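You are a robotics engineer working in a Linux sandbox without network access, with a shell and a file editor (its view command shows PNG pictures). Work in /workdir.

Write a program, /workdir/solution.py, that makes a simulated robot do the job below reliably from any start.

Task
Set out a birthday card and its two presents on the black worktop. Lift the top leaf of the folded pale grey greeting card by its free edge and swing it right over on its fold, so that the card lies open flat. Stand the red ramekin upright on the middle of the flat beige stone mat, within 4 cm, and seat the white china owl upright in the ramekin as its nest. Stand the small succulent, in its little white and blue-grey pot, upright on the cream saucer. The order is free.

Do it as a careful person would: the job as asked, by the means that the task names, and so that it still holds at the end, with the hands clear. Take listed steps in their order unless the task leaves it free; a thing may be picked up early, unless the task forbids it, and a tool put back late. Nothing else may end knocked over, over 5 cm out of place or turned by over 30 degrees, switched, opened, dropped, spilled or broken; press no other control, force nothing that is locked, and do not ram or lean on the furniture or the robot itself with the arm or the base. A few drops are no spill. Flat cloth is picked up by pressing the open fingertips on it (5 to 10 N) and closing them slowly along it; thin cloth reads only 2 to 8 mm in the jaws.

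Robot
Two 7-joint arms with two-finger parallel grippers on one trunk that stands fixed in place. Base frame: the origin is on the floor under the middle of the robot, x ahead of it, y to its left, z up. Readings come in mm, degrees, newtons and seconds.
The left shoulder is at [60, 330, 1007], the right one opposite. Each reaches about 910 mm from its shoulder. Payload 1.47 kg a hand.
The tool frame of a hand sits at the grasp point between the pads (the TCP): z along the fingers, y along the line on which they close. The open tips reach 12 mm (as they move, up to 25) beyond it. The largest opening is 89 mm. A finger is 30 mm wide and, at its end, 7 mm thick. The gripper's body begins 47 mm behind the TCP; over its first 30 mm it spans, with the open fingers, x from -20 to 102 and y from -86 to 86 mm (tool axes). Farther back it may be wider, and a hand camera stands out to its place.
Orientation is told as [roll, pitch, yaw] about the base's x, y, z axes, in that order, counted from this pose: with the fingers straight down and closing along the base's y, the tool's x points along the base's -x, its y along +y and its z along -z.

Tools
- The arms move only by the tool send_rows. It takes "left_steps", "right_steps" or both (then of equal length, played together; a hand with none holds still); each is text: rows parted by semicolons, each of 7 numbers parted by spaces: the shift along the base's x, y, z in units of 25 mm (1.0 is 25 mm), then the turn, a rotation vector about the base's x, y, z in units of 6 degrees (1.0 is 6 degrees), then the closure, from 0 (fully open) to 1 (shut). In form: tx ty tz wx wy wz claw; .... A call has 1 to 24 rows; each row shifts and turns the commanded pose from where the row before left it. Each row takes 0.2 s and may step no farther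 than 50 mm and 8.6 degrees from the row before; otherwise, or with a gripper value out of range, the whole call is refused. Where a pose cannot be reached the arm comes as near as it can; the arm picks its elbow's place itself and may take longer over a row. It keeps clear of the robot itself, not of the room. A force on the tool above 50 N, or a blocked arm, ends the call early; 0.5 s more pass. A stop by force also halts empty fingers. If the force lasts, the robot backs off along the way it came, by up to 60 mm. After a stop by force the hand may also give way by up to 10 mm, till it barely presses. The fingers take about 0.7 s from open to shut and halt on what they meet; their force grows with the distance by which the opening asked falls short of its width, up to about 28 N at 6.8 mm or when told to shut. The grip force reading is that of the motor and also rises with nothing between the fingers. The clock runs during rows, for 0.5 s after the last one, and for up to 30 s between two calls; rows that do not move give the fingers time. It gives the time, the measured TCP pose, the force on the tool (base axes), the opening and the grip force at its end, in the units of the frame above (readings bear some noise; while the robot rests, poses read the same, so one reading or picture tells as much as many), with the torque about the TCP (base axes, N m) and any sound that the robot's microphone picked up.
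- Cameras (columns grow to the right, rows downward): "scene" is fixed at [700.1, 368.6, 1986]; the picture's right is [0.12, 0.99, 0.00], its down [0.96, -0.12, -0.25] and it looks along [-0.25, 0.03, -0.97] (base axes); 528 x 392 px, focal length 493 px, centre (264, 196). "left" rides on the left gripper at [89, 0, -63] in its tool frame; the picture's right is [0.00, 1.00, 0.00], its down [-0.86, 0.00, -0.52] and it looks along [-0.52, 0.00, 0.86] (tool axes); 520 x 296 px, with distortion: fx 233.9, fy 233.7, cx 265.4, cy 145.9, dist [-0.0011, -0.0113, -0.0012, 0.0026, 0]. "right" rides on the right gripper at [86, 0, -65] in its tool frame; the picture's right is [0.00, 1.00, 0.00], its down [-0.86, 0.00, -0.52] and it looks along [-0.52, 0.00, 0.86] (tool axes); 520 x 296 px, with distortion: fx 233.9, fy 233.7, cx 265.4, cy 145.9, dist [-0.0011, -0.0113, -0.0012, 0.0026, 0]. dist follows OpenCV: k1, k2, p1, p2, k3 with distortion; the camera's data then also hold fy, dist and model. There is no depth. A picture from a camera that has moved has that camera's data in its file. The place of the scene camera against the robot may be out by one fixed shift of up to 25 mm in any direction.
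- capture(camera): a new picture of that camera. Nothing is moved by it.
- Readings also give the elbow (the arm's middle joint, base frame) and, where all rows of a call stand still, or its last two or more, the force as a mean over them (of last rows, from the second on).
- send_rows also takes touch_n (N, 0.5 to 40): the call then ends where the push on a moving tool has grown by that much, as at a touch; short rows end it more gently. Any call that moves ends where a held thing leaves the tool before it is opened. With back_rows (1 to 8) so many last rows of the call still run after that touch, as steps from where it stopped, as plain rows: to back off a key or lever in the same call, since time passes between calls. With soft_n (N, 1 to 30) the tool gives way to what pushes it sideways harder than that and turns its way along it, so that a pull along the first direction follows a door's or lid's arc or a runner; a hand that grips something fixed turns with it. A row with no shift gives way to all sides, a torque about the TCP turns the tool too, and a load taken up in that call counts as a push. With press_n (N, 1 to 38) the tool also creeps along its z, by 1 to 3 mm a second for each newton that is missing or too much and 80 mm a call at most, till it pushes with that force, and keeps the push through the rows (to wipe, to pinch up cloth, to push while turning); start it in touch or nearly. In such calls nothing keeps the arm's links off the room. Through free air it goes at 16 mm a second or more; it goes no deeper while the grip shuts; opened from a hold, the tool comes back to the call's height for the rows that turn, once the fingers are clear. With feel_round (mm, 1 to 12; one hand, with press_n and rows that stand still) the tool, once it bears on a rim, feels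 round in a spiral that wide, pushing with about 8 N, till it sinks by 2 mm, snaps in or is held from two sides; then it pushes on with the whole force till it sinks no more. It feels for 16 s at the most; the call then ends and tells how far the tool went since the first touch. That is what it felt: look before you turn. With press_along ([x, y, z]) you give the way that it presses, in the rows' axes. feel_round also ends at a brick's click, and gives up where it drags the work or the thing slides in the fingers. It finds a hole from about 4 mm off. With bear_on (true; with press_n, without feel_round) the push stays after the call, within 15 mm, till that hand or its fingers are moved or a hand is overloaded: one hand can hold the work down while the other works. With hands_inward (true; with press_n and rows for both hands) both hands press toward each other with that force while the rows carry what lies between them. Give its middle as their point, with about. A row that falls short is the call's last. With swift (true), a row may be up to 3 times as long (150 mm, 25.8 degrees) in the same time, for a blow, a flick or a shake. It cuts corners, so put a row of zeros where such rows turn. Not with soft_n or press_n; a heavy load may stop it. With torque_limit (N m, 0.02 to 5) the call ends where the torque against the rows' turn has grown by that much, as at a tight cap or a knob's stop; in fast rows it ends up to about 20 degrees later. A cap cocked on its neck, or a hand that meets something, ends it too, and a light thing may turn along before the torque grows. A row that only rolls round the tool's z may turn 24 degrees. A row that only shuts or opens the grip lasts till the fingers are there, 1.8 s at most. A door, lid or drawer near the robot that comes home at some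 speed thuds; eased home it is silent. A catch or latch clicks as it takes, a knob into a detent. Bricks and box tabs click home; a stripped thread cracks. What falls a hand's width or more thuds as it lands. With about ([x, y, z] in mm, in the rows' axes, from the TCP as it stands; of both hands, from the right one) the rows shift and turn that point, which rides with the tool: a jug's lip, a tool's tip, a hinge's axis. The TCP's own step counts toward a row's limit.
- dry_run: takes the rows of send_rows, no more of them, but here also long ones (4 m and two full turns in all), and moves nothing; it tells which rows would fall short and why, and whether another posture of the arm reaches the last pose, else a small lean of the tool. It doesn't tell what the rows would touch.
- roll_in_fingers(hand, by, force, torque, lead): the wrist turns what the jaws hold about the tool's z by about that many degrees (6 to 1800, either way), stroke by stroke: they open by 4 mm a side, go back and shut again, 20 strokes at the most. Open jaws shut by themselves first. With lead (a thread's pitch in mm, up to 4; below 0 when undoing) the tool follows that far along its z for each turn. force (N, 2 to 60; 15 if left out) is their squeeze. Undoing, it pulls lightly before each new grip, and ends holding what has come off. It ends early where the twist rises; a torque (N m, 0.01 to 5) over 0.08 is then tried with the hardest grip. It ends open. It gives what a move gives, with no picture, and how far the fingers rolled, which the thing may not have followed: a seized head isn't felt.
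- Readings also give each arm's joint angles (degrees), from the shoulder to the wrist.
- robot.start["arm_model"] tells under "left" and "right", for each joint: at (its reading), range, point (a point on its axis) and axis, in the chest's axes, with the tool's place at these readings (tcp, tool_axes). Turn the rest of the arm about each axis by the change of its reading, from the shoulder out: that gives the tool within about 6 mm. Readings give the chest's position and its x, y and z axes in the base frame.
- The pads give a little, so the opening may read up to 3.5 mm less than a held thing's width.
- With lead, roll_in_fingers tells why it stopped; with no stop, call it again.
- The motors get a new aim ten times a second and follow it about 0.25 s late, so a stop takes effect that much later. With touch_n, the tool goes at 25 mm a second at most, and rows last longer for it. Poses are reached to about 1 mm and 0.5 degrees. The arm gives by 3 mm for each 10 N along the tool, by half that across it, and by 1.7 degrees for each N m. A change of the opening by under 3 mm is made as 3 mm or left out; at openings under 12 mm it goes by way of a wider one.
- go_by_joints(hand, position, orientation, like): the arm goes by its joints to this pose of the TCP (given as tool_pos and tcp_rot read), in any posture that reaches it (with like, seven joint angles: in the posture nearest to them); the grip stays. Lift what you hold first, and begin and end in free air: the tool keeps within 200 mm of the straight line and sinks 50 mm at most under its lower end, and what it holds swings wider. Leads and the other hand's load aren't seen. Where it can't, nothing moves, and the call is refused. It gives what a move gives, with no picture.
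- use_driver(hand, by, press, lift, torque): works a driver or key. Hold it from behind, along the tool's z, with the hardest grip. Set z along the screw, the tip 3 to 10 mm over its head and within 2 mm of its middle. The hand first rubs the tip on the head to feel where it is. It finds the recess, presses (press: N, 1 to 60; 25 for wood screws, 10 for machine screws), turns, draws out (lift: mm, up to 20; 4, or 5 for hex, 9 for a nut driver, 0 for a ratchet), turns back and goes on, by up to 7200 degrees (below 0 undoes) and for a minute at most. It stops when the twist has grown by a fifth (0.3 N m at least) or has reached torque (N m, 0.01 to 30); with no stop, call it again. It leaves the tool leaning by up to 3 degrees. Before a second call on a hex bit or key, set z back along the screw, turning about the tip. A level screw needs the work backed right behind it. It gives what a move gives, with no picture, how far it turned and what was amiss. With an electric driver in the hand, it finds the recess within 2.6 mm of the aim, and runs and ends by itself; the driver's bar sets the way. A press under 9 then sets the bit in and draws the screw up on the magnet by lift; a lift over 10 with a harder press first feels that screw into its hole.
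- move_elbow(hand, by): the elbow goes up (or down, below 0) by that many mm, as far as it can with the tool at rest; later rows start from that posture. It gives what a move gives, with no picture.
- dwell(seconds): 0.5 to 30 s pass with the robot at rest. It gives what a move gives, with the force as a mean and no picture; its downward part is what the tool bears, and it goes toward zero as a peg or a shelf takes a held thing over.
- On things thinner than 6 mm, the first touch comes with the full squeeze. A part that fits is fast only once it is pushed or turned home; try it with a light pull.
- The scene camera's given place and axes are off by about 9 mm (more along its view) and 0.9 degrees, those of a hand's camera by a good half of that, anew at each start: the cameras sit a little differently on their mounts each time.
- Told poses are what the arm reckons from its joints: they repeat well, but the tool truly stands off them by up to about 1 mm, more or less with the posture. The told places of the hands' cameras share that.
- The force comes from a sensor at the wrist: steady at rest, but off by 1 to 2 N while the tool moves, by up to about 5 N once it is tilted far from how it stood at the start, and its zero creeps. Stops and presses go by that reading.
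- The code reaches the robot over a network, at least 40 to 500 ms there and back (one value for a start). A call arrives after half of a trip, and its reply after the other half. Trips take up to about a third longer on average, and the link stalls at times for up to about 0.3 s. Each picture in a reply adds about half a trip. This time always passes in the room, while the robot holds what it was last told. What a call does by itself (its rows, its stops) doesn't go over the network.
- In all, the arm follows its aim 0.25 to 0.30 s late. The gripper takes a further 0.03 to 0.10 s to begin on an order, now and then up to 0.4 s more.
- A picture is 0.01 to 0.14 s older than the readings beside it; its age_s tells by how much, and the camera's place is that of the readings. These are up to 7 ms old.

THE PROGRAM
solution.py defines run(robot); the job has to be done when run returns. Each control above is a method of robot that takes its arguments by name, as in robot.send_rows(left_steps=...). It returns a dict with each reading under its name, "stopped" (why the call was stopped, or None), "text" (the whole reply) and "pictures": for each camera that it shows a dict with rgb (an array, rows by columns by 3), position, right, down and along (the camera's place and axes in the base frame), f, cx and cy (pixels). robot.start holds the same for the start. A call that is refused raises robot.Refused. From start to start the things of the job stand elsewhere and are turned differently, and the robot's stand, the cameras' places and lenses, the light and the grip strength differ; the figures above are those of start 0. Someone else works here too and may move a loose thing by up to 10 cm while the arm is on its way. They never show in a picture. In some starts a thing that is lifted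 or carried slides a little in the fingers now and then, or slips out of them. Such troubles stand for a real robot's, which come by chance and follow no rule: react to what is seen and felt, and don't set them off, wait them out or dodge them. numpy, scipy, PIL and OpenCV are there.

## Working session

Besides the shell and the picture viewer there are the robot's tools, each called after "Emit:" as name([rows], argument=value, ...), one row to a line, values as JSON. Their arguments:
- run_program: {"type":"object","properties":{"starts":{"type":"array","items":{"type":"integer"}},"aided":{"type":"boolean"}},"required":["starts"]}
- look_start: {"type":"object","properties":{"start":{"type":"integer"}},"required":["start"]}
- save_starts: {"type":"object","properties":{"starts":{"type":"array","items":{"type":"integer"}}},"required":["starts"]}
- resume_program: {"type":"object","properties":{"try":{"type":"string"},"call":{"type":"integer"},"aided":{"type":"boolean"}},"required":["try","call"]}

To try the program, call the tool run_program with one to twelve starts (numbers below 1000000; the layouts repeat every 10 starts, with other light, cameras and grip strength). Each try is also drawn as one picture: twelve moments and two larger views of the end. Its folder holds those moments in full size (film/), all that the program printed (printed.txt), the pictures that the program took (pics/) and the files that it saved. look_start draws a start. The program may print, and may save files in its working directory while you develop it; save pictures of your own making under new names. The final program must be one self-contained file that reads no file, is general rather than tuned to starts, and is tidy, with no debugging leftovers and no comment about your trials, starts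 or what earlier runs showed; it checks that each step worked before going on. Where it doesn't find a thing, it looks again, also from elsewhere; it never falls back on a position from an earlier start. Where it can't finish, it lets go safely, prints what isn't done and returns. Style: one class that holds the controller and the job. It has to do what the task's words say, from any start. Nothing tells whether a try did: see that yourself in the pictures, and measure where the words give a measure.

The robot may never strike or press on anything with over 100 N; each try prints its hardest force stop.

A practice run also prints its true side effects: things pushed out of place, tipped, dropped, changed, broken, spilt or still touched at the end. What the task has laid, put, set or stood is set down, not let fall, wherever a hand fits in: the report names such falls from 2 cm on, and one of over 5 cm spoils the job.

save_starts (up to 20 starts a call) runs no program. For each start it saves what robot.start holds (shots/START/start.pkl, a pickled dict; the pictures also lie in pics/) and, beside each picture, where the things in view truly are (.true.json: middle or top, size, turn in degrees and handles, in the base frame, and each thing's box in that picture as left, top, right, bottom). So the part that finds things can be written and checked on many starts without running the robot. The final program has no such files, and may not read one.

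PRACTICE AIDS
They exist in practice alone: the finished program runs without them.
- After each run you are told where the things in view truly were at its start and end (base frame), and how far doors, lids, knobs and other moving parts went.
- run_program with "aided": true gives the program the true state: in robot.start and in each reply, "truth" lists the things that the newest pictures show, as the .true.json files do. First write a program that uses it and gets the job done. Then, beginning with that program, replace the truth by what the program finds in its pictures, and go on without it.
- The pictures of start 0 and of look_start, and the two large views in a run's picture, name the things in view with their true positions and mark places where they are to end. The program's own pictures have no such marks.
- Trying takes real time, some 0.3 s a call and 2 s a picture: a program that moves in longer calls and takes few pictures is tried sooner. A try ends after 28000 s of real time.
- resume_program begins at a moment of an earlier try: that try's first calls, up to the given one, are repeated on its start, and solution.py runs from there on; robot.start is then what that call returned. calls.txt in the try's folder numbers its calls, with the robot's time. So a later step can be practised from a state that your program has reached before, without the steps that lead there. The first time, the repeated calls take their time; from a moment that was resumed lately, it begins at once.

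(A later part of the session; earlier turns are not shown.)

Emit:
run_program(starts=[738100,738211,738322,738433,738544,738655,738766,738877,738988,739099,739114,739225], aided=false)

```text
start 738100: the program ran to its end; ended at 308 s after 171 calls; force stops 0; side effects: none; picture: runs/038_start738100/film.png
truly, at the start (base frame, mm): greeting card back leaf middle [400.0, 195.0, 951.0], turned to 31.9 degrees (shut 0.0, open 180.0); ramekin middle [405.0, 435.0, 933.0], turned 44.0 degrees; stone plant mat middle [540.0, 748.0, 914.0], turned 1.0 degrees; white china owl middle [672.0, 416.0, 958.0], turned -82.0 degrees; ramekin top [405.0, 435.0, 918.0], turned 44.0 degrees; small succulent middle [560.0, 390.0, 956.0], turned -124.0 degrees; saucer top [682.0, 184.0, 916.0], turned 166.0 degrees; greeting card middle [400.0, 207.0, 910.0], turned 0.0 degrees; front left hob knob middle [360.0, -205.0, 862.0], turned to 0.0 degrees (shut 0.0, open -270.0); two-tone candle jar middle [777.0, 561.0, 965.0], turned -90.0 degrees
truly, at the end (base frame, mm): greeting card back leaf middle [400.0, 59.0, 910.0], turned to 180.0 degrees (shut 0.0, open 180.0); ramekin middle [539.0, 747.0, 941.0], turned 54.0 degrees; stone plant mat middle [540.0, 748.0, 914.0], turned 1.0 degrees; white china owl middle [537.0, 748.0, 974.0], turned -57.0 degrees; ramekin top [539.0, 747.0, 926.0], turned 54.0 degrees; small succulent middle [682.0, 185.0, 963.0], turned -144.0 degrees; greeting card middle [400.0, 207.0, 910.0], turned 0.0 degrees; scone middle [688.0, -318.0, 985.0]; scone middle [729.0, -346.0, 1024.0]; rear right hob knob middle [360.0, -345.0, 862.0], turned to 0.0 degrees (shut 0.0, open -270.0); rear left hob knob middle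 [360.0, -275.0, 862.0], turned to 0.0 degrees (shut 0.0, open -270.0); front right hob knob middle [360.0, -415.0, 862.0], turned to 0.0 degrees (shut 0.0, open -270.0); front left hob knob middle [360.0, -205.0, 862.0], turned to 0.0 degrees (shut 0.0, open -270.0); scone middle [754.0, -424.0, 1024.0]; scone middle [732.0, -465.0, 985.0]; top left oven knob middle [360.0, -505.0, 862.0], turned to 0.0 degrees (shut 0.0, open 270.0)
truly, parts that move: greeting card back leaf turns from 0 (shut) to 180 (open) degrees: 31.9 at the start, 31.9 to 180 on the way, 180 at the end; front left hob knob turns from 0 (shut) to -270 (open) degrees: 0 at the start, 0 to 0 on the way, 0 at the end; rear right hob knob turns from 0 (shut) to -270 (open) degrees: 0 at the start, 0 to 0 on the way, 0 at the end; rear left hob knob turns from 0 (shut) to -270 (open) degrees: 0 at the start, 0 to 0 on the way, 0 at the end; front right hob knob turns from 0 (shut) to -270 (open) degrees: 0 at the start, 0 to 0 on the way, 0 at the end; left unit top drawer slides from 0 (shut) to 420 (open) mm: 0 at the start, 0 to 0 on the way, 0 at the end; left unit middle drawer slides from 0 (shut) to 420 (open) mm: 0 at the start, 0 to 0 on the way, 0 at the end; top left oven knob turns from 0 (shut) to 270 (open) degrees: 0 at the start, 0 to 0 on the way, 0 at the end
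All done.

start 738211: the program ran to its end; ended at 371 s after 206 calls; force stops 0; side effects: none; picture: runs/038_start738211/film.png
truly, at the start (base frame, mm): greeting card back leaf middle [400.0, 145.0, 951.0], turned to 31.9 degrees (shut 0.0, open 180.0); ramekin middle [398.0, 358.0, 933.0], turned 103.0 degrees; stone plant mat middle [532.0, 660.0, 914.0], turned -159.0 degrees; white china owl middle [533.0, 457.0, 958.0], turned -88.0 degrees; ramekin top [398.0, 358.0, 918.0], turned 103.0 degrees; small succulent middle [544.0, 308.0, 956.0], turned -143.0 degrees; saucer top [617.0, -29.0, 916.0], turned 58.0 degrees; greeting card middle [400.0, 157.0, 910.0], turned 0.0 degrees; saucer middle [617.0, -29.0, 920.0], turned 58.0 degrees; front left hob knob middle [360.0, -255.0, 862.0], turned to 0.0 degrees (shut 0.0, open -270.0); rear left hob knob middle [360.0, -325.0, 862.0], turned to 0.0 degrees (shut 0.0, open -270.0); left unit top drawer middle [555.0, 193.0, 764.0], slid to 0.0 (shut 0.0, open 420.0)
truly, at the end (base frame, mm): greeting card back leaf middle [401.0, 7.0, 910.0], turned to 180.0 degrees (shut 0.0, open 180.0); ramekin middle [530.0, 658.0, 941.0], turned 123.0 degrees; stone plant mat middle [532.0, 660.0, 914.0], turned -159.0 degrees; white china owl middle [529.0, 658.0, 974.0], turned -78.0 degrees; ramekin top [530.0, 658.0, 926.0], turned 123.0 degrees; small succulent middle [616.0, -27.0, 963.0], turned -175.0 degrees; saucer top [617.0, -29.0, 916.0], turned 58.0 degrees; scone middle [688.0, -368.0, 985.0]; greeting card middle [402.0, 155.0, 910.0], turned 0.0 degrees; scone middle [729.0, -396.0, 1024.0]; rear left hob knob middle [360.0, -325.0, 862.0], turned to 0.0 degrees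 (shut 0.0, open -270.0); scone middle [743.0, -433.0, 1064.0]; rear right hob knob middle [360.0, -395.0, 862.0], turned to 0.0 degrees (shut 0.0, open -270.0); front left hob knob middle [360.0, -255.0, 862.0], turned to 0.0 degrees (shut 0.0, open -270.0); front right hob knob middle [360.0, -465.0, 862.0], turned to 0.0 degrees (shut 0.0, open -270.0); grey butter dish cover middle [765.0, -258.0, 1010.0], turned -88.0 degrees
truly, parts that move: greeting card back leaf turns from 0 (shut) to 180 (open) degrees: 31.9 at the start, 31.9 to 180 on the way, 180 at the end; front left hob knob turns from 0 (shut) to -270 (open) degrees: 0 at the start, 0 to 0 on the way, 0 at the end; rear left hob knob turns from 0 (shut) to -270 (open) degrees: 0 at the start, 0 to 0 on the way, 0 at the end; left unit top drawer slides from 0 (shut) to 420 (open) mm: 0 at the start, 0 to 0 on the way, 0 at the end; rear right hob knob turns from 0 (shut) to -270 (open) degrees: 0 at the start, 0 to 0 on the way, 0 at the end; front right hob knob turns from 0 (shut) to -270 (open) degrees: 0 at the start, 0 to 0 on the way, 0 at the end; star lamp button slides from 0 (shut) to 4 (open) mm: -0 at the start, -0 to -0 on the way, -0 at the end
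Trouble: the succulent slid in the fingers
All done.

start 738322: the program ran to its end; ended at 331 s after 178 calls; force stops 0; side effects: none; picture: runs/038_start738322/film.png
truly, at the start (base frame, mm): greeting card back leaf middle [400.0, 145.0, 951.0], turned to 31.9 degrees (shut 0.0, open 180.0); ramekin middle [476.0, 407.0, 933.0], turned -150.0 degrees; stone plant mat middle [552.0, 748.0, 914.0], turned 148.0 degrees; white china owl middle [613.0, 456.0, 958.0], turned -79.0 degrees; ramekin top [476.0, 407.0, 918.0], turned -150.0 degrees; small succulent middle [636.0, 343.0, 956.0], turned -139.0 degrees; saucer top [649.0, 63.0, 916.0], turned 18.0 degrees; greeting card middle [400.0, 157.0, 910.0], turned 0.0 degrees; saucer middle [649.0, 63.0, 920.0], turned 18.0 degrees; front left hob knob middle [360.0, -255.0, 862.0], turned to 0.0 degrees (shut 0.0, open -270.0); two-tone candle jar middle [777.0, 511.0, 965.0], turned -90.0 degrees
truly, at the end (base frame, mm): greeting card back leaf middle [400.0, 8.0, 910.0], turned to 180.0 degrees (shut 0.0, open 180.0); ramekin middle [551.0, 747.0, 941.0], turned -135.0 degrees; stone plant mat middle [552.0, 748.0, 914.0], turned 148.0 degrees; white china owl middle [549.0, 747.0, 974.0], turned -61.0 degrees; ramekin top [551.0, 747.0, 926.0], turned -135.0 degrees; small succulent middle [648.0, 65.0, 963.0], turned -166.0 degrees; scone middle [688.0, -368.0, 985.0]; greeting card middle [401.0, 156.0, 910.0], turned -1.0 degrees; scone middle [729.0, -396.0, 1024.0]; rear left hob knob middle [360.0, -325.0, 862.0], turned to 0.0 degrees (shut 0.0, open -270.0); scone middle [743.0, -433.0, 1064.0]; rear right hob knob middle [360.0, -395.0, 862.0], turned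 to 0.0 degrees (shut 0.0, open -270.0); front left hob knob middle [360.0, -255.0, 862.0], turned to 0.0 degrees (shut 0.0, open -270.0); front right hob knob middle [360.0, -465.0, 862.0], turned to 0.0 degrees (shut 0.0, open -270.0); scone middle [728.0, -436.0, 985.0]; grey butter dish cover middle [765.0, -258.0, 1010.0], turned -88.0 degrees
truly, parts that move: greeting card back leaf turns from 0 (shut) to 180 (open) degrees: 31.9 at the start, 31.9 to 180 on the way, 180 at the end; front left hob knob turns from 0 (shut) to -270 (open) degrees: 0 at the start, 0 to 0 on the way, 0 at the end; rear left hob knob turns from 0 (shut) to -270 (open) degrees: 0 at the start, 0 to 0 on the way, 0 at the end; rear right hob knob turns from 0 (shut) to -270 (open) degrees: 0 at the start, 0 to 0 on the way, 0 at the end; front right hob knob turns from 0 (shut) to -270 (open) degrees: 0 at the start, 0 to 0 on the way, 0 at the end; left unit top drawer slides from 0 (shut) to 420 (open) mm: 0 at the start, 0 to 0 on the way, 0 at the end; star lamp button slides from 0 (shut) to 4 (open) mm: -0 at the start, -0 to -0 on the way, -0 at the end; left unit middle drawer slides from 0 (shut) to 420 (open) mm: 0 at the start, 0 to 0 on the way, 0 at the end
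All done.

start 738433: the program ran to its end; ended at 329 s after 177 calls; force stops 0; side effects: none; picture: runs/038_start738433/film.png
truly, at the start (base frame, mm): greeting card back leaf middle [350.0, 145.0, 951.0], turned to 31.9 degrees (shut 0.0, open 180.0); ramekin middle [326.0, 316.0, 933.0], turned 58.0 degrees; stone plant mat middle [464.0, 651.0, 914.0], turned 103.0 degrees; white china owl middle [631.0, 456.0, 958.0], turned -5.0 degrees; ramekin top [326.0, 316.0, 918.0], turned 58.0 degrees; small succulent middle [522.0, 316.0, 956.0], turned -113.0 degrees; saucer top [627.0, -34.0, 916.0], turned -95.0 degrees; rear left hob knob middle [310.0, -325.0, 862.0], turned to 0.0 degrees (shut 0.0, open -270.0); rear right hob knob middle [310.0, -395.0, 862.0], turned to 0.0 degrees (shut 0.0, open -270.0); front left hob knob middle [310.0, -255.0, 862.0], turned to 0.0 degrees (shut 0.0, open -270.0); front right hob knob middle [310.0, -465.0, 862.0], turned to 0.0 degrees (shut 0.0, open -270.0); scone middle [638.0, -368.0, 985.0]; scone middle [679.0, -396.0, 1024.0]; top left oven knob middle [310.0, -555.0, 862.0], turned to 0.0 degrees (shut 0.0, open 270.0); scone middle [693.0, -433.0, 1064.0]; greeting card middle [350.0, 157.0, 910.0], turned 0.0 degrees
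truly, at the end (base frame, mm): greeting card back leaf middle [349.0, 9.0, 910.0], turned to 180.0 degrees (shut 0.0, open 180.0); ramekin middle [462.0, 650.0, 941.0], turned 86.0 degrees; stone plant mat middle [464.0, 651.0, 914.0], turned 103.0 degrees; white china owl middle [462.0, 650.0, 974.0], turned 7.0 degrees; small succulent middle [627.0, -35.0, 963.0], turned -144.0 degrees; saucer top [627.0, -34.0, 916.0], turned -95.0 degrees; scone middle [638.0, -368.0, 985.0]; scone middle [679.0, -396.0, 1024.0]; scone middle [693.0, -433.0, 1064.0]; scone middle [678.0, -436.0, 985.0]; grey butter dish cover middle [715.0, -258.0, 1010.0], turned -88.0 degrees; scone middle [704.0, -474.0, 1024.0]; greeting card middle [350.0, 157.0, 910.0], turned 0.0 degrees; scone middle [718.0, -370.0, 985.0]; rear left hob knob middle [310.0, -325.0, 862.0], turned to 0.0 degrees (shut 0.0, open -270.0); grey butter dish middle [715.0, -258.0, 974.0], turned -88.0 degrees
truly, parts that move: greeting card back leaf turns from 0 (shut) to 180 (open) degrees: 31.9 at the start, 31.9 to 180 on the way, 180 at the end; rear left hob knob turns from 0 (shut) to -270 (open) degrees: 0 at the start, 0 to 0 on the way, 0 at the end; rear right hob knob turns from 0 (shut) to -270 (open) degrees: 0 at the start, 0 to 0 on the way, 0 at the end; front left hob knob turns from 0 (shut) to -270 (open) degrees: 0 at the start, 0 to 0 on the way, 0 at the end; front right hob knob turns from 0 (shut) to -270 (open) degrees: 0 at the start, 0 to 0 on the way, 0 at the end; top left oven knob turns from 0 (shut) to 270 (open) degrees: 0 at the start, 0 to 0 on the way, 0 at the end; left unit top drawer slides from 0 (shut) to 420 (open) mm: 0 at the start, 0 to 0 on the way, 0 at the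 end; star lamp button slides from 0 (shut) to 4 (open) mm: -0 at the start, -0 to -0 on the way, -0 at the end
All done.

start 738544: the program ran to its end; ended at 382 s after 185 calls; force stops 0; side effects: none; picture: runs/038_start738544/film.png
truly, at the start (base frame, mm): greeting card back leaf middle [400.0, 195.0, 951.0], turned to 31.9 degrees (shut 0.0, open 180.0); ramekin middle [454.0, 468.0, 933.0], turned 129.0 degrees; stone plant mat middle [570.0, 798.0, 914.0], turned 15.0 degrees; white china owl middle [644.0, 514.0, 958.0], turned 93.0 degrees; ramekin top [454.0, 468.0, 918.0], turned 129.0 degrees; small succulent middle [537.0, 212.0, 956.0], turned -53.0 degrees; saucer top [525.0, 13.0, 916.0], turned -11.0 degrees; saucer middle [525.0, 13.0, 920.0], turned -11.0 degrees; greeting card middle [400.0, 207.0, 910.0], turned 0.0 degrees; front left hob knob middle [360.0, -205.0, 862.0], turned to 0.0 degrees (shut 0.0, open -270.0); rear left hob knob middle [360.0, -275.0, 862.0], turned to 0.0 degrees (shut 0.0, open -270.0); left unit top drawer middle [555.0, 242.0, 764.0], slid to 0.0 (shut 0.0, open 420.0)
truly, at the end (base frame, mm): greeting card back leaf middle [392.0, 62.0, 910.0], turned to 180.0 degrees (shut 0.0, open 180.0); ramekin middle [572.0, 797.0, 941.0], turned 129.0 degrees; stone plant mat middle [570.0, 798.0, 914.0], turned 15.0 degrees; white china owl middle [572.0, 797.0, 974.0], turned 103.0 degrees; small succulent middle [526.0, 14.0, 963.0], turned -73.0 degrees; saucer top [525.0, 13.0, 916.0], turned -11.0 degrees; greeting card middle [392.0, 210.0, 910.0], turned 0.0 degrees; scone middle [688.0, -318.0, 985.0]; scone middle [743.0, -383.0, 1064.0]; scone middle [729.0,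 -346.0, 1024.0]; rear right hob knob middle [360.0, -345.0, 862.0], turned to 0.0 degrees (shut 0.0, open -270.0); rear left hob knob middle [360.0, -275.0, 862.0], turned to 0.0 degrees (shut 0.0, open -270.0); front right hob knob middle [360.0, -415.0, 862.0], turned to 0.0 degrees (shut 0.0, open -270.0); scone middle [728.0, -386.0, 985.0]; front left hob knob middle [360.0, -205.0, 862.0], turned to 0.0 degrees (shut 0.0, open -270.0); scone middle [732.0, -465.0, 985.0]
truly, parts that move: greeting card back leaf turns from 0 (shut) to 180 (open) degrees: 31.9 at the start, 31.7 to 180 on the way, 180 at the end; front left hob knob turns from 0 (shut) to -270 (open) degrees: 0 at the start, 0 to 0 on the way, 0 at the end; rear left hob knob turns from 0 (shut) to -270 (open) degrees: 0 at the start, 0 to 0 on the way, 0 at the end; left unit top drawer slides from 0 (shut) to 420 (open) mm: 0 at the start, 0 to 0 on the way, 0 at the end; rear right hob knob turns from 0 (shut) to -270 (open) degrees: 0 at the start, 0 to 0 on the way, 0 at the end; front right hob knob turns from 0 (shut) to -270 (open) degrees: 0 at the start, 0 to 0 on the way, 0 at the end; top left oven knob turns from 0 (shut) to 270 (open) degrees: 0 at the start, 0 to 0 on the way, 0 at the end; star lamp button slides from 0 (shut) to 4 (open) mm: -0 at the start, -0 to -0 on the way, -0 at the end
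All done.

start 738655: the program ran to its end; ended at 286 s after 174 calls; force stops 0; side effects: none; picture: runs/038_start738655/film.png
truly, at the start (base frame, mm): greeting card back leaf middle [400.0, 245.0, 951.0], turned to 31.9 degrees (shut 0.0, open 180.0); ramekin middle [426.0, 489.0, 933.0], turned -63.0 degrees; stone plant mat middle [341.0, 723.0, 914.0], turned 77.0 degrees; white china owl middle [616.0, 523.0, 958.0], turned -104.0 degrees; ramekin top [426.0, 489.0, 918.0], turned -63.0 degrees; small succulent middle [669.0, 416.0, 956.0], turned -179.0 degrees; saucer top [657.0, 211.0, 916.0], turned -172.0 degrees; greeting card middle [400.0, 257.0, 910.0], turned 0.0 degrees; front left hob knob middle [360.0, -155.0, 862.0], turned to 0.0 degrees (shut 0.0, open -270.0); rear left hob knob middle [360.0, -225.0, 862.0], turned to 0.0 degrees (shut 0.0, open -270.0); two-tone candle jar middle [777.0, 611.0, 965.0], turned -90.0 degrees
truly, at the end (base frame, mm): greeting card back leaf middle [399.0, 105.0, 910.0], turned to 180.0 degrees (shut 0.0, open 180.0); ramekin middle [341.0, 722.0, 941.0], turned -63.0 degrees; stone plant mat middle [341.0, 723.0, 914.0], turned 77.0 degrees; white china owl middle [341.0, 722.0, 974.0], turned -99.0 degrees; small succulent middle [659.0, 212.0, 963.0], turned 161.0 degrees; greeting card middle [399.0, 253.0, 910.0], turned 0.0 degrees; scone middle [743.0, -333.0, 1064.0]; scone middle [688.0, -268.0, 985.0]; scone middle [729.0, -296.0, 1024.0]; front right hob knob middle [360.0, -365.0, 862.0], turned to 0.0 degrees (shut 0.0, open -270.0); rear right hob knob middle [360.0, -295.0, 862.0], turned to 0.0 degrees (shut 0.0, open -270.0); scone middle [728.0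, -336.0, 985.0]; rear left hob knob middle [360.0, -225.0, 862.0], turned to 0.0 degrees (shut 0.0, open -270.0); scone middle [754.0, -374.0, 1024.0]; top left oven knob middle [360.0, -455.0, 862.0], turned to 0.0 degrees (shut 0.0, open 270.0); scone middle [732.0, -415.0, 985.0]
truly, parts that move: greeting card back leaf turns from 0 (shut) to 180 (open) degrees: 31.9 at the start, 31.7 to 180 on the way, 180 at the end; front left hob knob turns from 0 (shut) to -270 (open) degrees: 0 at the start, 0 to 0 on the way, 0 at the end; rear left hob knob turns from 0 (shut) to -270 (open) degrees: 0 at the start, 0 to 0 on the way, 0 at the end; front right hob knob turns from 0 (shut) to -270 (open) degrees: 0 at the start, 0 to 0 on the way, 0 at the end; rear right hob knob turns from 0 (shut) to -270 (open) degrees: 0 at the start, 0 to 0 on the way, 0 at the end; top left oven knob turns from 0 (shut) to 270 (open) degrees: 0 at the start, 0 to 0 on the way, 0 at the end; star lamp button slides from 0 (shut) to 4 (open) mm: -0 at the start, -0 to -0 on the way, -0 at the end; left unit top drawer slides from 0 (shut) to 420 (open) mm: 0 at the start, 0 to 0 on the way, 0 at the end
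All done.

start 738766: the program ran to its end; ended at 283 s after 165 calls; force stops 0; side effects: none; picture: runs/038_start738766/film.png
truly, at the start (base frame, mm): greeting card back leaf middle [450.0, 195.0, 951.0], turned to 31.9 degrees (shut 0.0, open 180.0); ramekin middle [433.0, 464.0, 933.0], turned -164.0 degrees; stone plant mat middle [342.0, 651.0, 914.0], turned -159.0 degrees; white china owl middle [558.0, 452.0, 958.0], turned 159.0 degrees; ramekin top [433.0, 464.0, 918.0], turned -164.0 degrees; small succulent middle [704.0, 395.0, 956.0], turned 90.0 degrees; saucer top [661.0, 237.0, 916.0], turned 34.0 degrees; greeting card middle [450.0, 207.0, 910.0], turned 0.0 degrees; front left hob knob middle [410.0, -205.0, 862.0], turned to 0.0 degrees (shut 0.0, open -270.0); saucer middle [661.0, 237.0, 920.0], turned 34.0 degrees; rear left hob knob middle [410.0, -275.0, 862.0], turned to 0.0 degrees (shut 0.0, open -270.0)
truly, at the end (base frame, mm): greeting card back leaf middle [450.0, 57.0, 910.0], turned to 180.0 degrees (shut 0.0, open 180.0); ramekin middle [341.0, 649.0, 941.0], turned -160.0 degrees; stone plant mat middle [342.0, 651.0, 914.0], turned -159.0 degrees; white china owl middle [341.0, 649.0, 974.0], turned 169.0 degrees; small succulent middle [661.0, 237.0, 963.0], turned 79.0 degrees; greeting card middle [451.0, 205.0, 910.0], turned -1.0 degrees; rear right hob knob middle [410.0, -345.0, 862.0], turned to 0.0 degrees (shut 0.0, open -270.0); rear left hob knob middle [410.0, -275.0, 862.0], turned to 0.0 degrees (shut 0.0, open -270.0); front right hob knob middle [410.0, -415.0, 862.0], turned to 0.0 degrees (shut 0.0, open -270.0); front left hob knob middle [410.0, -205.0, 862.0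], turned to 0.0 degrees (shut 0.0, open -270.0); scone middle [738.0, -318.0, 985.0]; saucer middle [661.0, 237.0, 920.0], turned 34.0 degrees; top left oven knob middle [410.0, -505.0, 862.0], turned to 0.0 degrees (shut 0.0, open 270.0); scone middle [779.0, -346.0, 1024.0]; scone middle [793.0, -383.0, 1064.0]; scone middle [778.0, -386.0, 985.0]
truly, parts that move: greeting card back leaf turns from 0 (shut) to 180 (open) degrees: 31.9 at the start, 31.9 to 180 on the way, 180 at the end; front left hob knob turns from 0 (shut) to -270 (open) degrees: 0 at the start, 0 to 0 on the way, 0 at the end; rear left hob knob turns from 0 (shut) to -270 (open) degrees: 0 at the start, 0 to 0 on the way, 0 at the end; rear right hob knob turns from 0 (shut) to -270 (open) degrees: 0 at the start, 0 to 0 on the way, 0 at the end; front right hob knob turns from 0 (shut) to -270 (open) degrees: 0 at the start, 0 to 0 on the way, 0 at the end; top left oven knob turns from 0 (shut) to 270 (open) degrees: 0 at the start, 0 to 0 on the way, 0 at the end; left unit top drawer slides from 0 (shut) to 420 (open) mm: 0 at the start, 0 to 0 on the way, 0 at the end; star lamp button slides from 0 (shut) to 4 (open) mm: -0 at the start, -0 to -0 on the way, -0 at the end
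All done.

start 738877: the program ran to its end; ended at 368 s after 204 calls; force stops 0; side effects: none; picture: runs/038_start738877/film.png
truly, at the start (base frame, mm): greeting card back leaf middle [450.0, 145.0, 951.0], turned to 31.9 degrees (shut 0.0, open 180.0); ramekin middle [474.0, 419.0, 933.0], turned -47.0 degrees; stone plant mat middle [479.0, 677.0, 914.0], turned -150.0 degrees; white china owl middle [633.0, 412.0, 958.0], turned -78.0 degrees; ramekin top [474.0, 419.0, 918.0], turned -47.0 degrees; small succulent middle [720.0, 246.0, 956.0], turned -108.0 degrees; saucer top [643.0, 27.0, 916.0], turned 62.0 degrees; greeting card middle [450.0, 157.0, 910.0], turned 0.0 degrees; saucer middle [643.0, 27.0, 920.0], turned 62.0 degrees; front left hob knob middle [410.0, -255.0, 862.0], turned to 0.0 degrees (shut 0.0, open -270.0); left unit top drawer middle [605.0, 192.0, 764.0], slid to 0.0 (shut 0.0, open 420.0)
truly, at the end (base frame, mm): greeting card back leaf middle [450.0, 8.0, 910.0], turned to 180.0 degrees (shut 0.0, open 180.0); ramekin middle [481.0, 677.0, 941.0], turned -32.0 degrees; stone plant mat middle [479.0, 677.0, 914.0], turned -150.0 degrees; white china owl middle [480.0, 671.0, 974.0], turned -63.0 degrees; ramekin top [481.0, 677.0, 926.0], turned -32.0 degrees; small succulent middle [644.0, 27.0, 963.0], turned -133.0 degrees; saucer top [643.0, 27.0, 916.0], turned 62.0 degrees; greeting card middle [449.0, 156.0, 910.0], turned 1.0 degrees; rear left hob knob middle [410.0, -325.0, 862.0], turned to 0.0 degrees (shut 0.0, open -270.0); rear right hob knob middle [410.0, -395.0, 862.0], turned to 0.0 degrees (shut 0.0, open -270.0); front left hob knob middle [410.0, -255.0, 862.0],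 turned to 0.0 degrees (shut 0.0, open -270.0); front right hob knob middle [410.0, -465.0, 862.0], turned to 0.0 degrees (shut 0.0, open -270.0); scone middle [738.0, -368.0, 985.0]; scone middle [779.0, -396.0, 1024.0]; scone middle [793.0, -433.0, 1064.0]; top left oven knob middle [410.0, -555.0, 862.0], turned to 0.0 degrees (shut 0.0, open 270.0)
truly, parts that move: greeting card back leaf turns from 0 (shut) to 180 (open) degrees: 31.9 at the start, 31.9 to 180 on the way, 180 at the end; front left hob knob turns from 0 (shut) to -270 (open) degrees: 0 at the start, 0 to 0 on the way, 0 at the end; left unit top drawer slides from 0 (shut) to 420 (open) mm: 0 at the start, 0 to 0 on the way, 0 at the end; rear left hob knob turns from 0 (shut) to -270 (open) degrees: 0 at the start, 0 to 0 on the way, 0 at the end; rear right hob knob turns from 0 (shut) to -270 (open) degrees: 0 at the start, 0 to 0 on the way, 0 at the end; front right hob knob turns from 0 (shut) to -270 (open) degrees: 0 at the start, 0 to 0 on the way, 0 at the end; top left oven knob turns from 0 (shut) to 270 (open) degrees: 0 at the start, 0 to 0 on the way, 0 at the end; bottom left oven knob turns from 0 (shut) to 270 (open) degrees: 0 at the start, 0 to 0 on the way, 0 at the end
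Trouble: the succulent slid in the fingers
All done.

start 738988: the program ran to its end; ended at 321 s after 175 calls; force stops 0; side effects: none; picture: runs/038_start738988/film.png
truly, at the start (base frame, mm): greeting card back leaf middle [400.0, 195.0, 951.0], turned to 31.9 degrees (shut 0.0, open 180.0); ramekin middle [365.0, 375.0, 933.0], turned 75.0 degrees; stone plant mat middle [604.0, 716.0, 914.0], turned -110.0 degrees; white china owl middle [673.0, 504.0, 958.0], turned -85.0 degrees; ramekin top [365.0, 375.0, 918.0], turned 75.0 degrees; small succulent middle [568.0, 341.0, 956.0], turned 21.0 degrees; saucer top [675.0, 107.0, 916.0], turned 39.0 degrees; greeting card middle [400.0, 207.0, 910.0], turned 0.0 degrees; front left hob knob middle [360.0, -205.0, 862.0], turned to 0.0 degrees (shut 0.0, open -270.0); two-tone candle jar middle [777.0, 561.0, 965.0], turned -90.0 degrees; saucer middle [675.0, 107.0, 920.0], turned 39.0 degrees
truly, at the end (base frame, mm): greeting card back leaf middle [402.0, 58.0, 910.0], turned to 180.0 degrees (shut 0.0, open 180.0); ramekin middle [603.0, 715.0, 941.0], turned 72.0 degrees; stone plant mat middle [604.0, 716.0, 914.0], turned -110.0 degrees; white china owl middle [604.0, 715.0, 974.0], turned -75.0 degrees; small succulent middle [675.0, 106.0, 963.0], turned 0.0 degrees; greeting card middle [402.0, 207.0, 910.0], turned 0.0 degrees; scone middle [688.0, -318.0, 985.0]; scone middle [743.0, -383.0, 1064.0]; scone middle [729.0, -346.0, 1024.0]; rear right hob knob middle [360.0, -345.0, 862.0], turned to 0.0 degrees (shut 0.0, open -270.0); rear left hob knob middle [360.0, -275.0, 862.0], turned to 0.0 degrees (shut 0.0, open -270.0); front right hob knob middle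 [360.0, -415.0, 862.0], turned to 0.0 degrees (shut 0.0, open -270.0); scone middle [728.0, -386.0, 985.0]; front left hob knob middle [360.0, -205.0, 862.0], turned to 0.0 degrees (shut 0.0, open -270.0); scone middle [754.0, -424.0, 1024.0]; scone middle [732.0, -465.0, 985.0]
truly, parts that move: greeting card back leaf turns from 0 (shut) to 180 (open) degrees: 31.9 at the start, 31.9 to 180 on the way, 180 at the end; front left hob knob turns from 0 (shut) to -270 (open) degrees: 0 at the start, 0 to 0 on the way, 0 at the end; rear right hob knob turns from 0 (shut) to -270 (open) degrees: 0 at the start, 0 to 0 on the way, 0 at the end; rear left hob knob turns from 0 (shut) to -270 (open) degrees: 0 at the start, 0 to 0 on the way, 0 at the end; front right hob knob turns from 0 (shut) to -270 (open) degrees: 0 at the start, 0 to 0 on the way, 0 at the end; left unit top drawer slides from 0 (shut) to 420 (open) mm: 0 at the start, 0 to 0 on the way, 0 at the end; star lamp button slides from 0 (shut) to 4 (open) mm: -0 at the start, -0 to -0 on the way, -0 at the end; left unit middle drawer slides from 0 (shut) to 420 (open) mm: 0 at the start, 0 to 0 on the way, 0 at the end
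All done.

start 739099: the program ran to its end; ended at 398 s after 185 calls; force stops 0; side effects: none; picture: runs/038_start739099/film.png
truly, at the start (base frame, mm): greeting card back leaf middle [400.0, 195.0, 951.0], turned to 31.9 degrees (shut 0.0, open 180.0); ramekin middle [355.0, 439.0, 933.0], turned -84.0 degrees; stone plant mat middle [294.0, 657.0, 914.0], turned -134.0 degrees; white china owl middle [613.0, 461.0, 958.0], turned 170.0 degrees; ramekin top [355.0, 439.0, 918.0], turned -84.0 degrees; small succulent middle [572.0, 194.0, 956.0], turned -89.0 degrees; saucer top [533.0, 12.0, 916.0], turned -98.0 degrees; greeting card middle [400.0, 207.0, 910.0], turned 0.0 degrees; saucer middle [533.0, 12.0, 920.0], turned -98.0 degrees; front left hob knob middle [360.0, -205.0, 862.0], turned to 0.0 degrees (shut 0.0, open -270.0); rear left hob knob middle [360.0, -275.0, 862.0], turned to 0.0 degrees (shut 0.0, open -270.0)
truly, at the end (base frame, mm): greeting card back leaf middle [394.0, 59.0, 910.0], turned to 180.0 degrees (shut 0.0, open 180.0); ramekin middle [293.0, 655.0, 941.0], turned -78.0 degrees; stone plant mat middle [294.0, 657.0, 914.0], turned -134.0 degrees; white china owl middle [293.0, 656.0, 974.0], turned -179.0 degrees; small succulent middle [534.0, 12.0, 963.0], turned -108.0 degrees; saucer top [533.0, 12.0, 916.0], turned -98.0 degrees; greeting card middle [397.0, 207.0, 910.0], turned -1.0 degrees; scone middle [688.0, -318.0, 985.0]; scone middle [743.0, -383.0, 1064.0]; scone middle [729.0, -346.0, 1024.0]; rear right hob knob middle [360.0, -345.0, 862.0], turned to 0.0 degrees (shut 0.0, open -270.0); rear left hob knob middle [360.0, -275.0, 862.0], turned to 0.0 degrees (shut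 0.0, open -270.0); front right hob knob middle [360.0, -415.0, 862.0], turned to 0.0 degrees (shut 0.0, open -270.0); scone middle [728.0, -386.0, 985.0]; front left hob knob middle [360.0, -205.0, 862.0], turned to 0.0 degrees (shut 0.0, open -270.0); scone middle [732.0, -465.0, 985.0]
truly, parts that move: greeting card back leaf turns from 0 (shut) to 180 (open) degrees: 31.9 at the start, 31.9 to 180 on the way, 180 at the end; front left hob knob turns from 0 (shut) to -270 (open) degrees: 0 at the start, 0 to 0 on the way, 0 at the end; rear left hob knob turns from 0 (shut) to -270 (open) degrees: 0 at the start, 0 to 0 on the way, 0 at the end; rear right hob knob turns from 0 (shut) to -270 (open) degrees: 0 at the start, 0 to 0 on the way, 0 at the end; front right hob knob turns from 0 (shut) to -270 (open) degrees: 0 at the start, 0 to 0 on the way, 0 at the end; top left oven knob turns from 0 (shut) to 270 (open) degrees: 0 at the start, 0 to 0 on the way, 0 at the end; left unit top drawer slides from 0 (shut) to 420 (open) mm: 0 at the start, 0 to 0 on the way, 0 at the end; left unit middle drawer slides from 0 (shut) to 420 (open) mm: 0 at the start, 0 to 0 on the way, 0 at the end
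All done.

start 739114: the program ran to its end; ended at 345 s after 196 calls; force stops 0; side effects: none; picture: runs/038_start739114/film.png
truly, at the start (base frame, mm): greeting card back leaf middle [400.0, 195.0, 951.0], turned to 31.9 degrees (shut 0.0, open 180.0); ramekin middle [454.0, 468.0, 933.0], turned 129.0 degrees; stone plant mat middle [570.0, 798.0, 914.0], turned 15.0 degrees; white china owl middle [644.0, 514.0, 958.0], turned 93.0 degrees; ramekin top [454.0, 468.0, 918.0], turned 129.0 degrees; small succulent middle [537.0, 212.0, 956.0], turned -53.0 degrees; saucer top [525.0, 13.0, 916.0], turned -11.0 degrees; greeting card middle [400.0, 207.0, 910.0], turned 0.0 degrees; saucer middle [525.0, 13.0, 920.0], turned -11.0 degrees; front left hob knob middle [360.0, -205.0, 862.0], turned to 0.0 degrees (shut 0.0, open -270.0)
truly, at the end (base frame, mm): greeting card back leaf middle [383.0, 57.0, 910.0], turned to 180.0 degrees (shut 0.0, open 180.0); ramekin middle [570.0, 791.0, 941.0], turned 129.0 degrees; stone plant mat middle [570.0, 798.0, 914.0], turned 15.0 degrees; white china owl middle [571.0, 793.0, 974.0], turned 102.0 degrees; small succulent middle [525.0, 14.0, 963.0], turned -73.0 degrees; saucer top [525.0, 13.0, 916.0], turned -11.0 degrees; greeting card middle [382.0, 205.0, 910.0], turned 0.0 degrees; scone middle [688.0, -318.0, 985.0]; scone middle [743.0, -383.0, 1064.0]; scone middle [729.0, -346.0, 1024.0]; rear right hob knob middle [360.0, -345.0, 862.0], turned to 0.0 degrees (shut 0.0, open -270.0); rear left hob knob middle [360.0, -275.0, 862.0], turned to 0.0 degrees (shut 0.0, open -270.0); front right hob knob middle [360.0, -415.0, 862.0], turned to 0.0 degrees (shut 0.0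, open -270.0); scone middle [728.0, -386.0, 985.0]; front left hob knob middle [360.0, -205.0, 862.0], turned to 0.0 degrees (shut 0.0, open -270.0); scone middle [754.0, -424.0, 1024.0]
truly, parts that move: greeting card back leaf turns from 0 (shut) to 180 (open) degrees: 31.9 at the start, 31.9 to 180 on the way, 180 at the end; front left hob knob turns from 0 (shut) to -270 (open) degrees: 0 at the start, 0 to 0 on the way, 0 at the end; rear right hob knob turns from 0 (shut) to -270 (open) degrees: 0 at the start, 0 to 0 on the way, 0 at the end; rear left hob knob turns from 0 (shut) to -270 (open) degrees: 0 at the start, 0 to 0 on the way, 0 at the end; front right hob knob turns from 0 (shut) to -270 (open) degrees: 0 at the start, 0 to 0 on the way, 0 at the end; left unit top drawer slides from 0 (shut) to 420 (open) mm: 0 at the start, 0 to 0 on the way, 0 at the end; star lamp button slides from 0 (shut) to 4 (open) mm: -0 at the start, -0 to -0 on the way, -0 at the end; left unit middle drawer slides from 0 (shut) to 420 (open) mm: 0 at the start, 0 to 0 on the way, 0 at the end
All done.

start 739225: the program ran to its end; ended at 303 s after 174 calls; force stops 0; side effects: none; picture: runs/038_start739225/film.png
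truly, at the start (base frame, mm): greeting card back leaf middle [400.0, 245.0, 951.0], turned to 31.9 degrees (shut 0.0, open 180.0); ramekin middle [426.0, 489.0, 933.0], turned -63.0 degrees; stone plant mat middle [341.0, 723.0, 914.0], turned 77.0 degrees; white china owl middle [616.0, 523.0, 958.0], turned -104.0 degrees; ramekin top [426.0, 489.0, 918.0], turned -63.0 degrees; small succulent middle [669.0, 416.0, 956.0], turned -179.0 degrees; saucer top [657.0, 211.0, 916.0], turned -172.0 degrees; front left hob knob middle [360.0, -155.0, 862.0], turned to 0.0 degrees (shut 0.0, open -270.0); greeting card middle [400.0, 257.0, 910.0], turned 0.0 degrees; rear left hob knob middle [360.0, -225.0, 862.0], turned to 0.0 degrees (shut 0.0, open -270.0); saucer middle [657.0, 211.0, 920.0], turned -172.0 degrees; rear right hob knob middle [360.0, -295.0, 862.0], turned to 0.0 degrees (shut 0.0, open -270.0); grey butter dish cover middle [765.0, -158.0, 1010.0], turned -88.0 degrees; two-tone candle jar middle [777.0, 611.0, 965.0], turned -90.0 degrees; scone middle [688.0, -268.0, 985.0]
truly, at the end (base frame, mm): greeting card back leaf middle [401.0, 109.0, 910.0], turned to 180.0 degrees (shut 0.0, open 180.0); ramekin middle [341.0, 723.0, 941.0], turned -63.0 degrees; stone plant mat middle [341.0, 723.0, 914.0], turned 77.0 degrees; white china owl middle [340.0, 724.0, 974.0], turned -98.0 degrees; small succulent middle [657.0, 212.0, 963.0], turned 162.0 degrees; greeting card middle [403.0, 257.0, 910.0], turned -1.0 degrees; scone middle [743.0, -333.0, 1064.0]; scone middle [688.0, -268.0, 985.0]; scone middle [729.0, -296.0, 1024.0]; rear right hob knob middle [360.0, -295.0, 862.0], turned to 0.0 degrees (shut 0.0, open -270.0); front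 right hob knob middle [360.0, -365.0, 862.0], turned to 0.0 degrees (shut 0.0, open -270.0); scone middle [728.0, -336.0, 985.0]; rear left hob knob middle [360.0, -225.0, 862.0], turned to 0.0 degrees (shut 0.0, open -270.0); scone middle [754.0, -374.0, 1024.0]; top left oven knob middle [360.0, -455.0, 862.0], turned to 0.0 degrees (shut 0.0, open 270.0); scone middle [732.0, -415.0, 985.0]
truly, parts that move: greeting card back leaf turns from 0 (shut) to 180 (open) degrees: 31.9 at the start, 31.9 to 180 on the way, 180 at the end; front left hob knob turns from 0 (shut) to -270 (open) degrees: 0 at the start, 0 to 0 on the way, 0 at the end; rear left hob knob turns from 0 (shut) to -270 (open) degrees: 0 at the start, 0 to 0 on the way, 0 at the end; rear right hob knob turns from 0 (shut) to -270 (open) degrees: 0 at the start, 0 to 0 on the way, 0 at the end; front right hob knob turns from 0 (shut) to -270 (open) degrees: 0 at the start, 0 to 0 on the way, 0 at the end; top left oven knob turns from 0 (shut) to 270 (open) degrees: 0 at the start, 0 to 0 on the way, 0 at the end; left unit top drawer slides from 0 (shut) to 420 (open) mm: 0 at the start, 0 to 0 on the way, 0 at the end; star lamp button slides from 0 (shut) to 4 (open) mm: -0 at the start, -0 to -0 on the way, -0 at the end
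All done.
```

```bash
cd /workdir; cmp solution.py dev/main.py && echo same; for d in runs/03[678]_*; do cmp -s $d/solution.py solution.py || echo differs $d; done; grep -n -E "open\(|pickle|truth|dbg|imwrite|sleep|import os" solution.py; grep -n "^class \|^def \|#" solution.py | cut -c1-140; python3 -m pyflakes solution.py 2>&1 | head -5; echo; grep -H Trouble runs/03[678]_*/printed.txt | sed 's#runs/##; s#/printed.txt##'; grep -l "All done" runs/03[678]_*/printed.txt | wc -l
```

```text
same
29:LOW = 23.0  # height at which a load is carried
30:ROAM = 590.0  # the empty hand goes no farther out than this except to grasp: tall things line the wall
36:# sure, lying: outline scores that prove the thing upright or on its side; off: how far off its base it may end;
37:# seat: height of the floor that it offers, out to `room`; grip, aside: where the fingers take it;
38:# widths: what they then read.
52:def turn(axes, degrees):
56:def attitude(yaw, lean, roll=0.0):
61:def sweep(first, last, count):
66:def bearing(point):
72:def apart(a, b):
76:def ranked(scored_places):
80:def slack(hand, point, rot):
86:class Job:
101:    # Moving
177:    # Outlines: edge points, their directions (the stronger side on the left), which show, and their colour layer
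278:    # Seeing
541:    # Planning
702:    # The presents
877:    # The card
969:    # The job
1015:def run(robot):
python3.13: No module named pyflakes

036_start5002:Trouble: the succulent slid in the fingers
036_start5003:Trouble: the succulent slid in the fingers
036_start5005:Trouble: the owl is no longer where it was
036_start5009:Trouble: the ramekin is no longer where it was
036_start5012:Trouble: the succulent slid in the fingers
036_start5012:Trouble: the succulent slid in the fingers
036_start5012:Trouble: the succulent is no longer where it was
037_start61022:Trouble: the owl is no longer where it was
037_start61027:Trouble: the succulent slid in the fingers
038_start738211:Trouble: the succulent slid in the fingers
038_start738877:Trouble: the succulent slid in the fingers
36
```

View /workdir/runs/038_start739114/film.png

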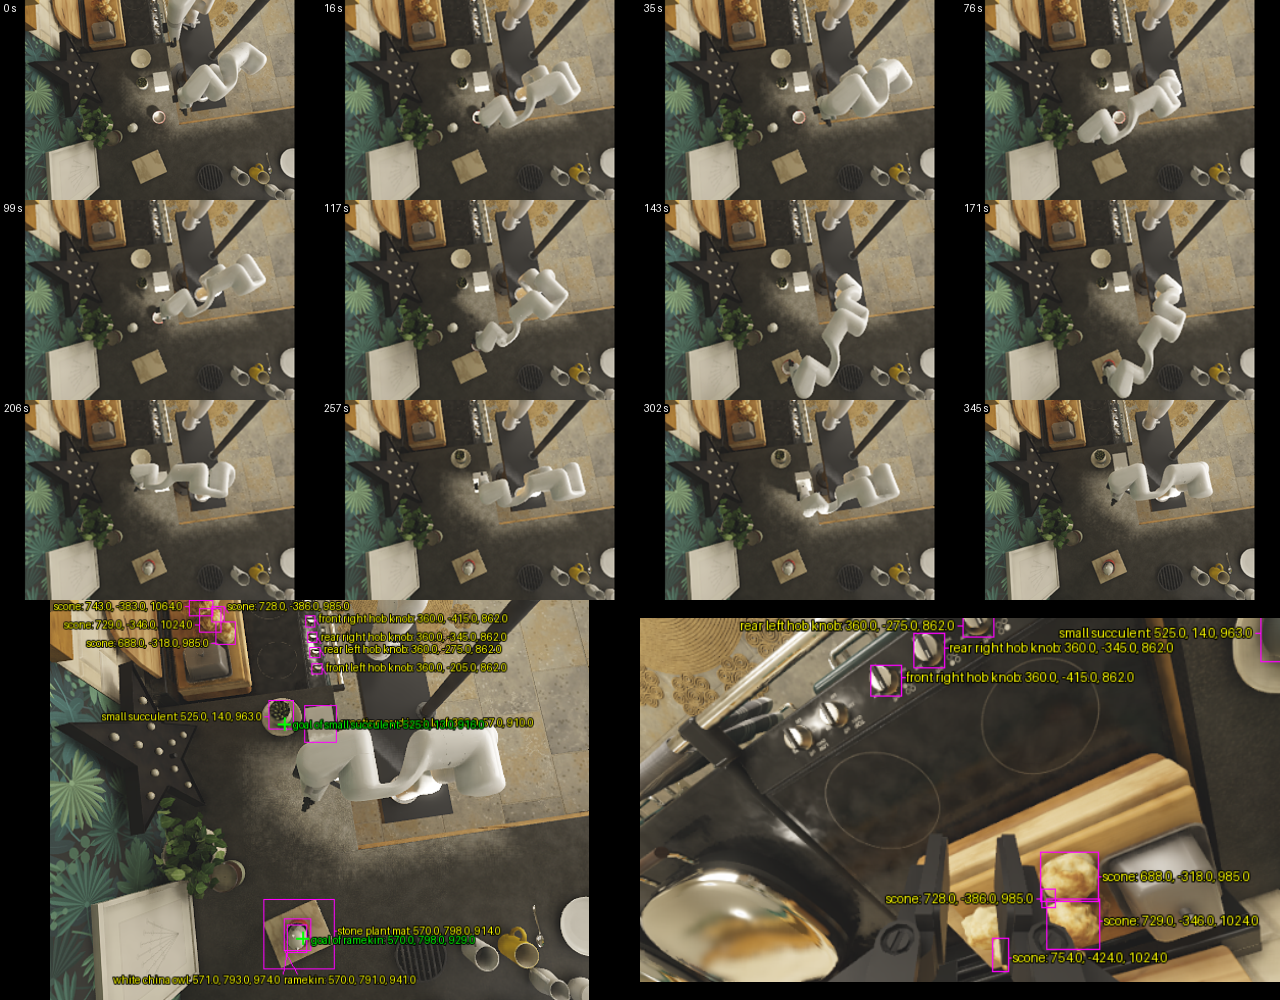

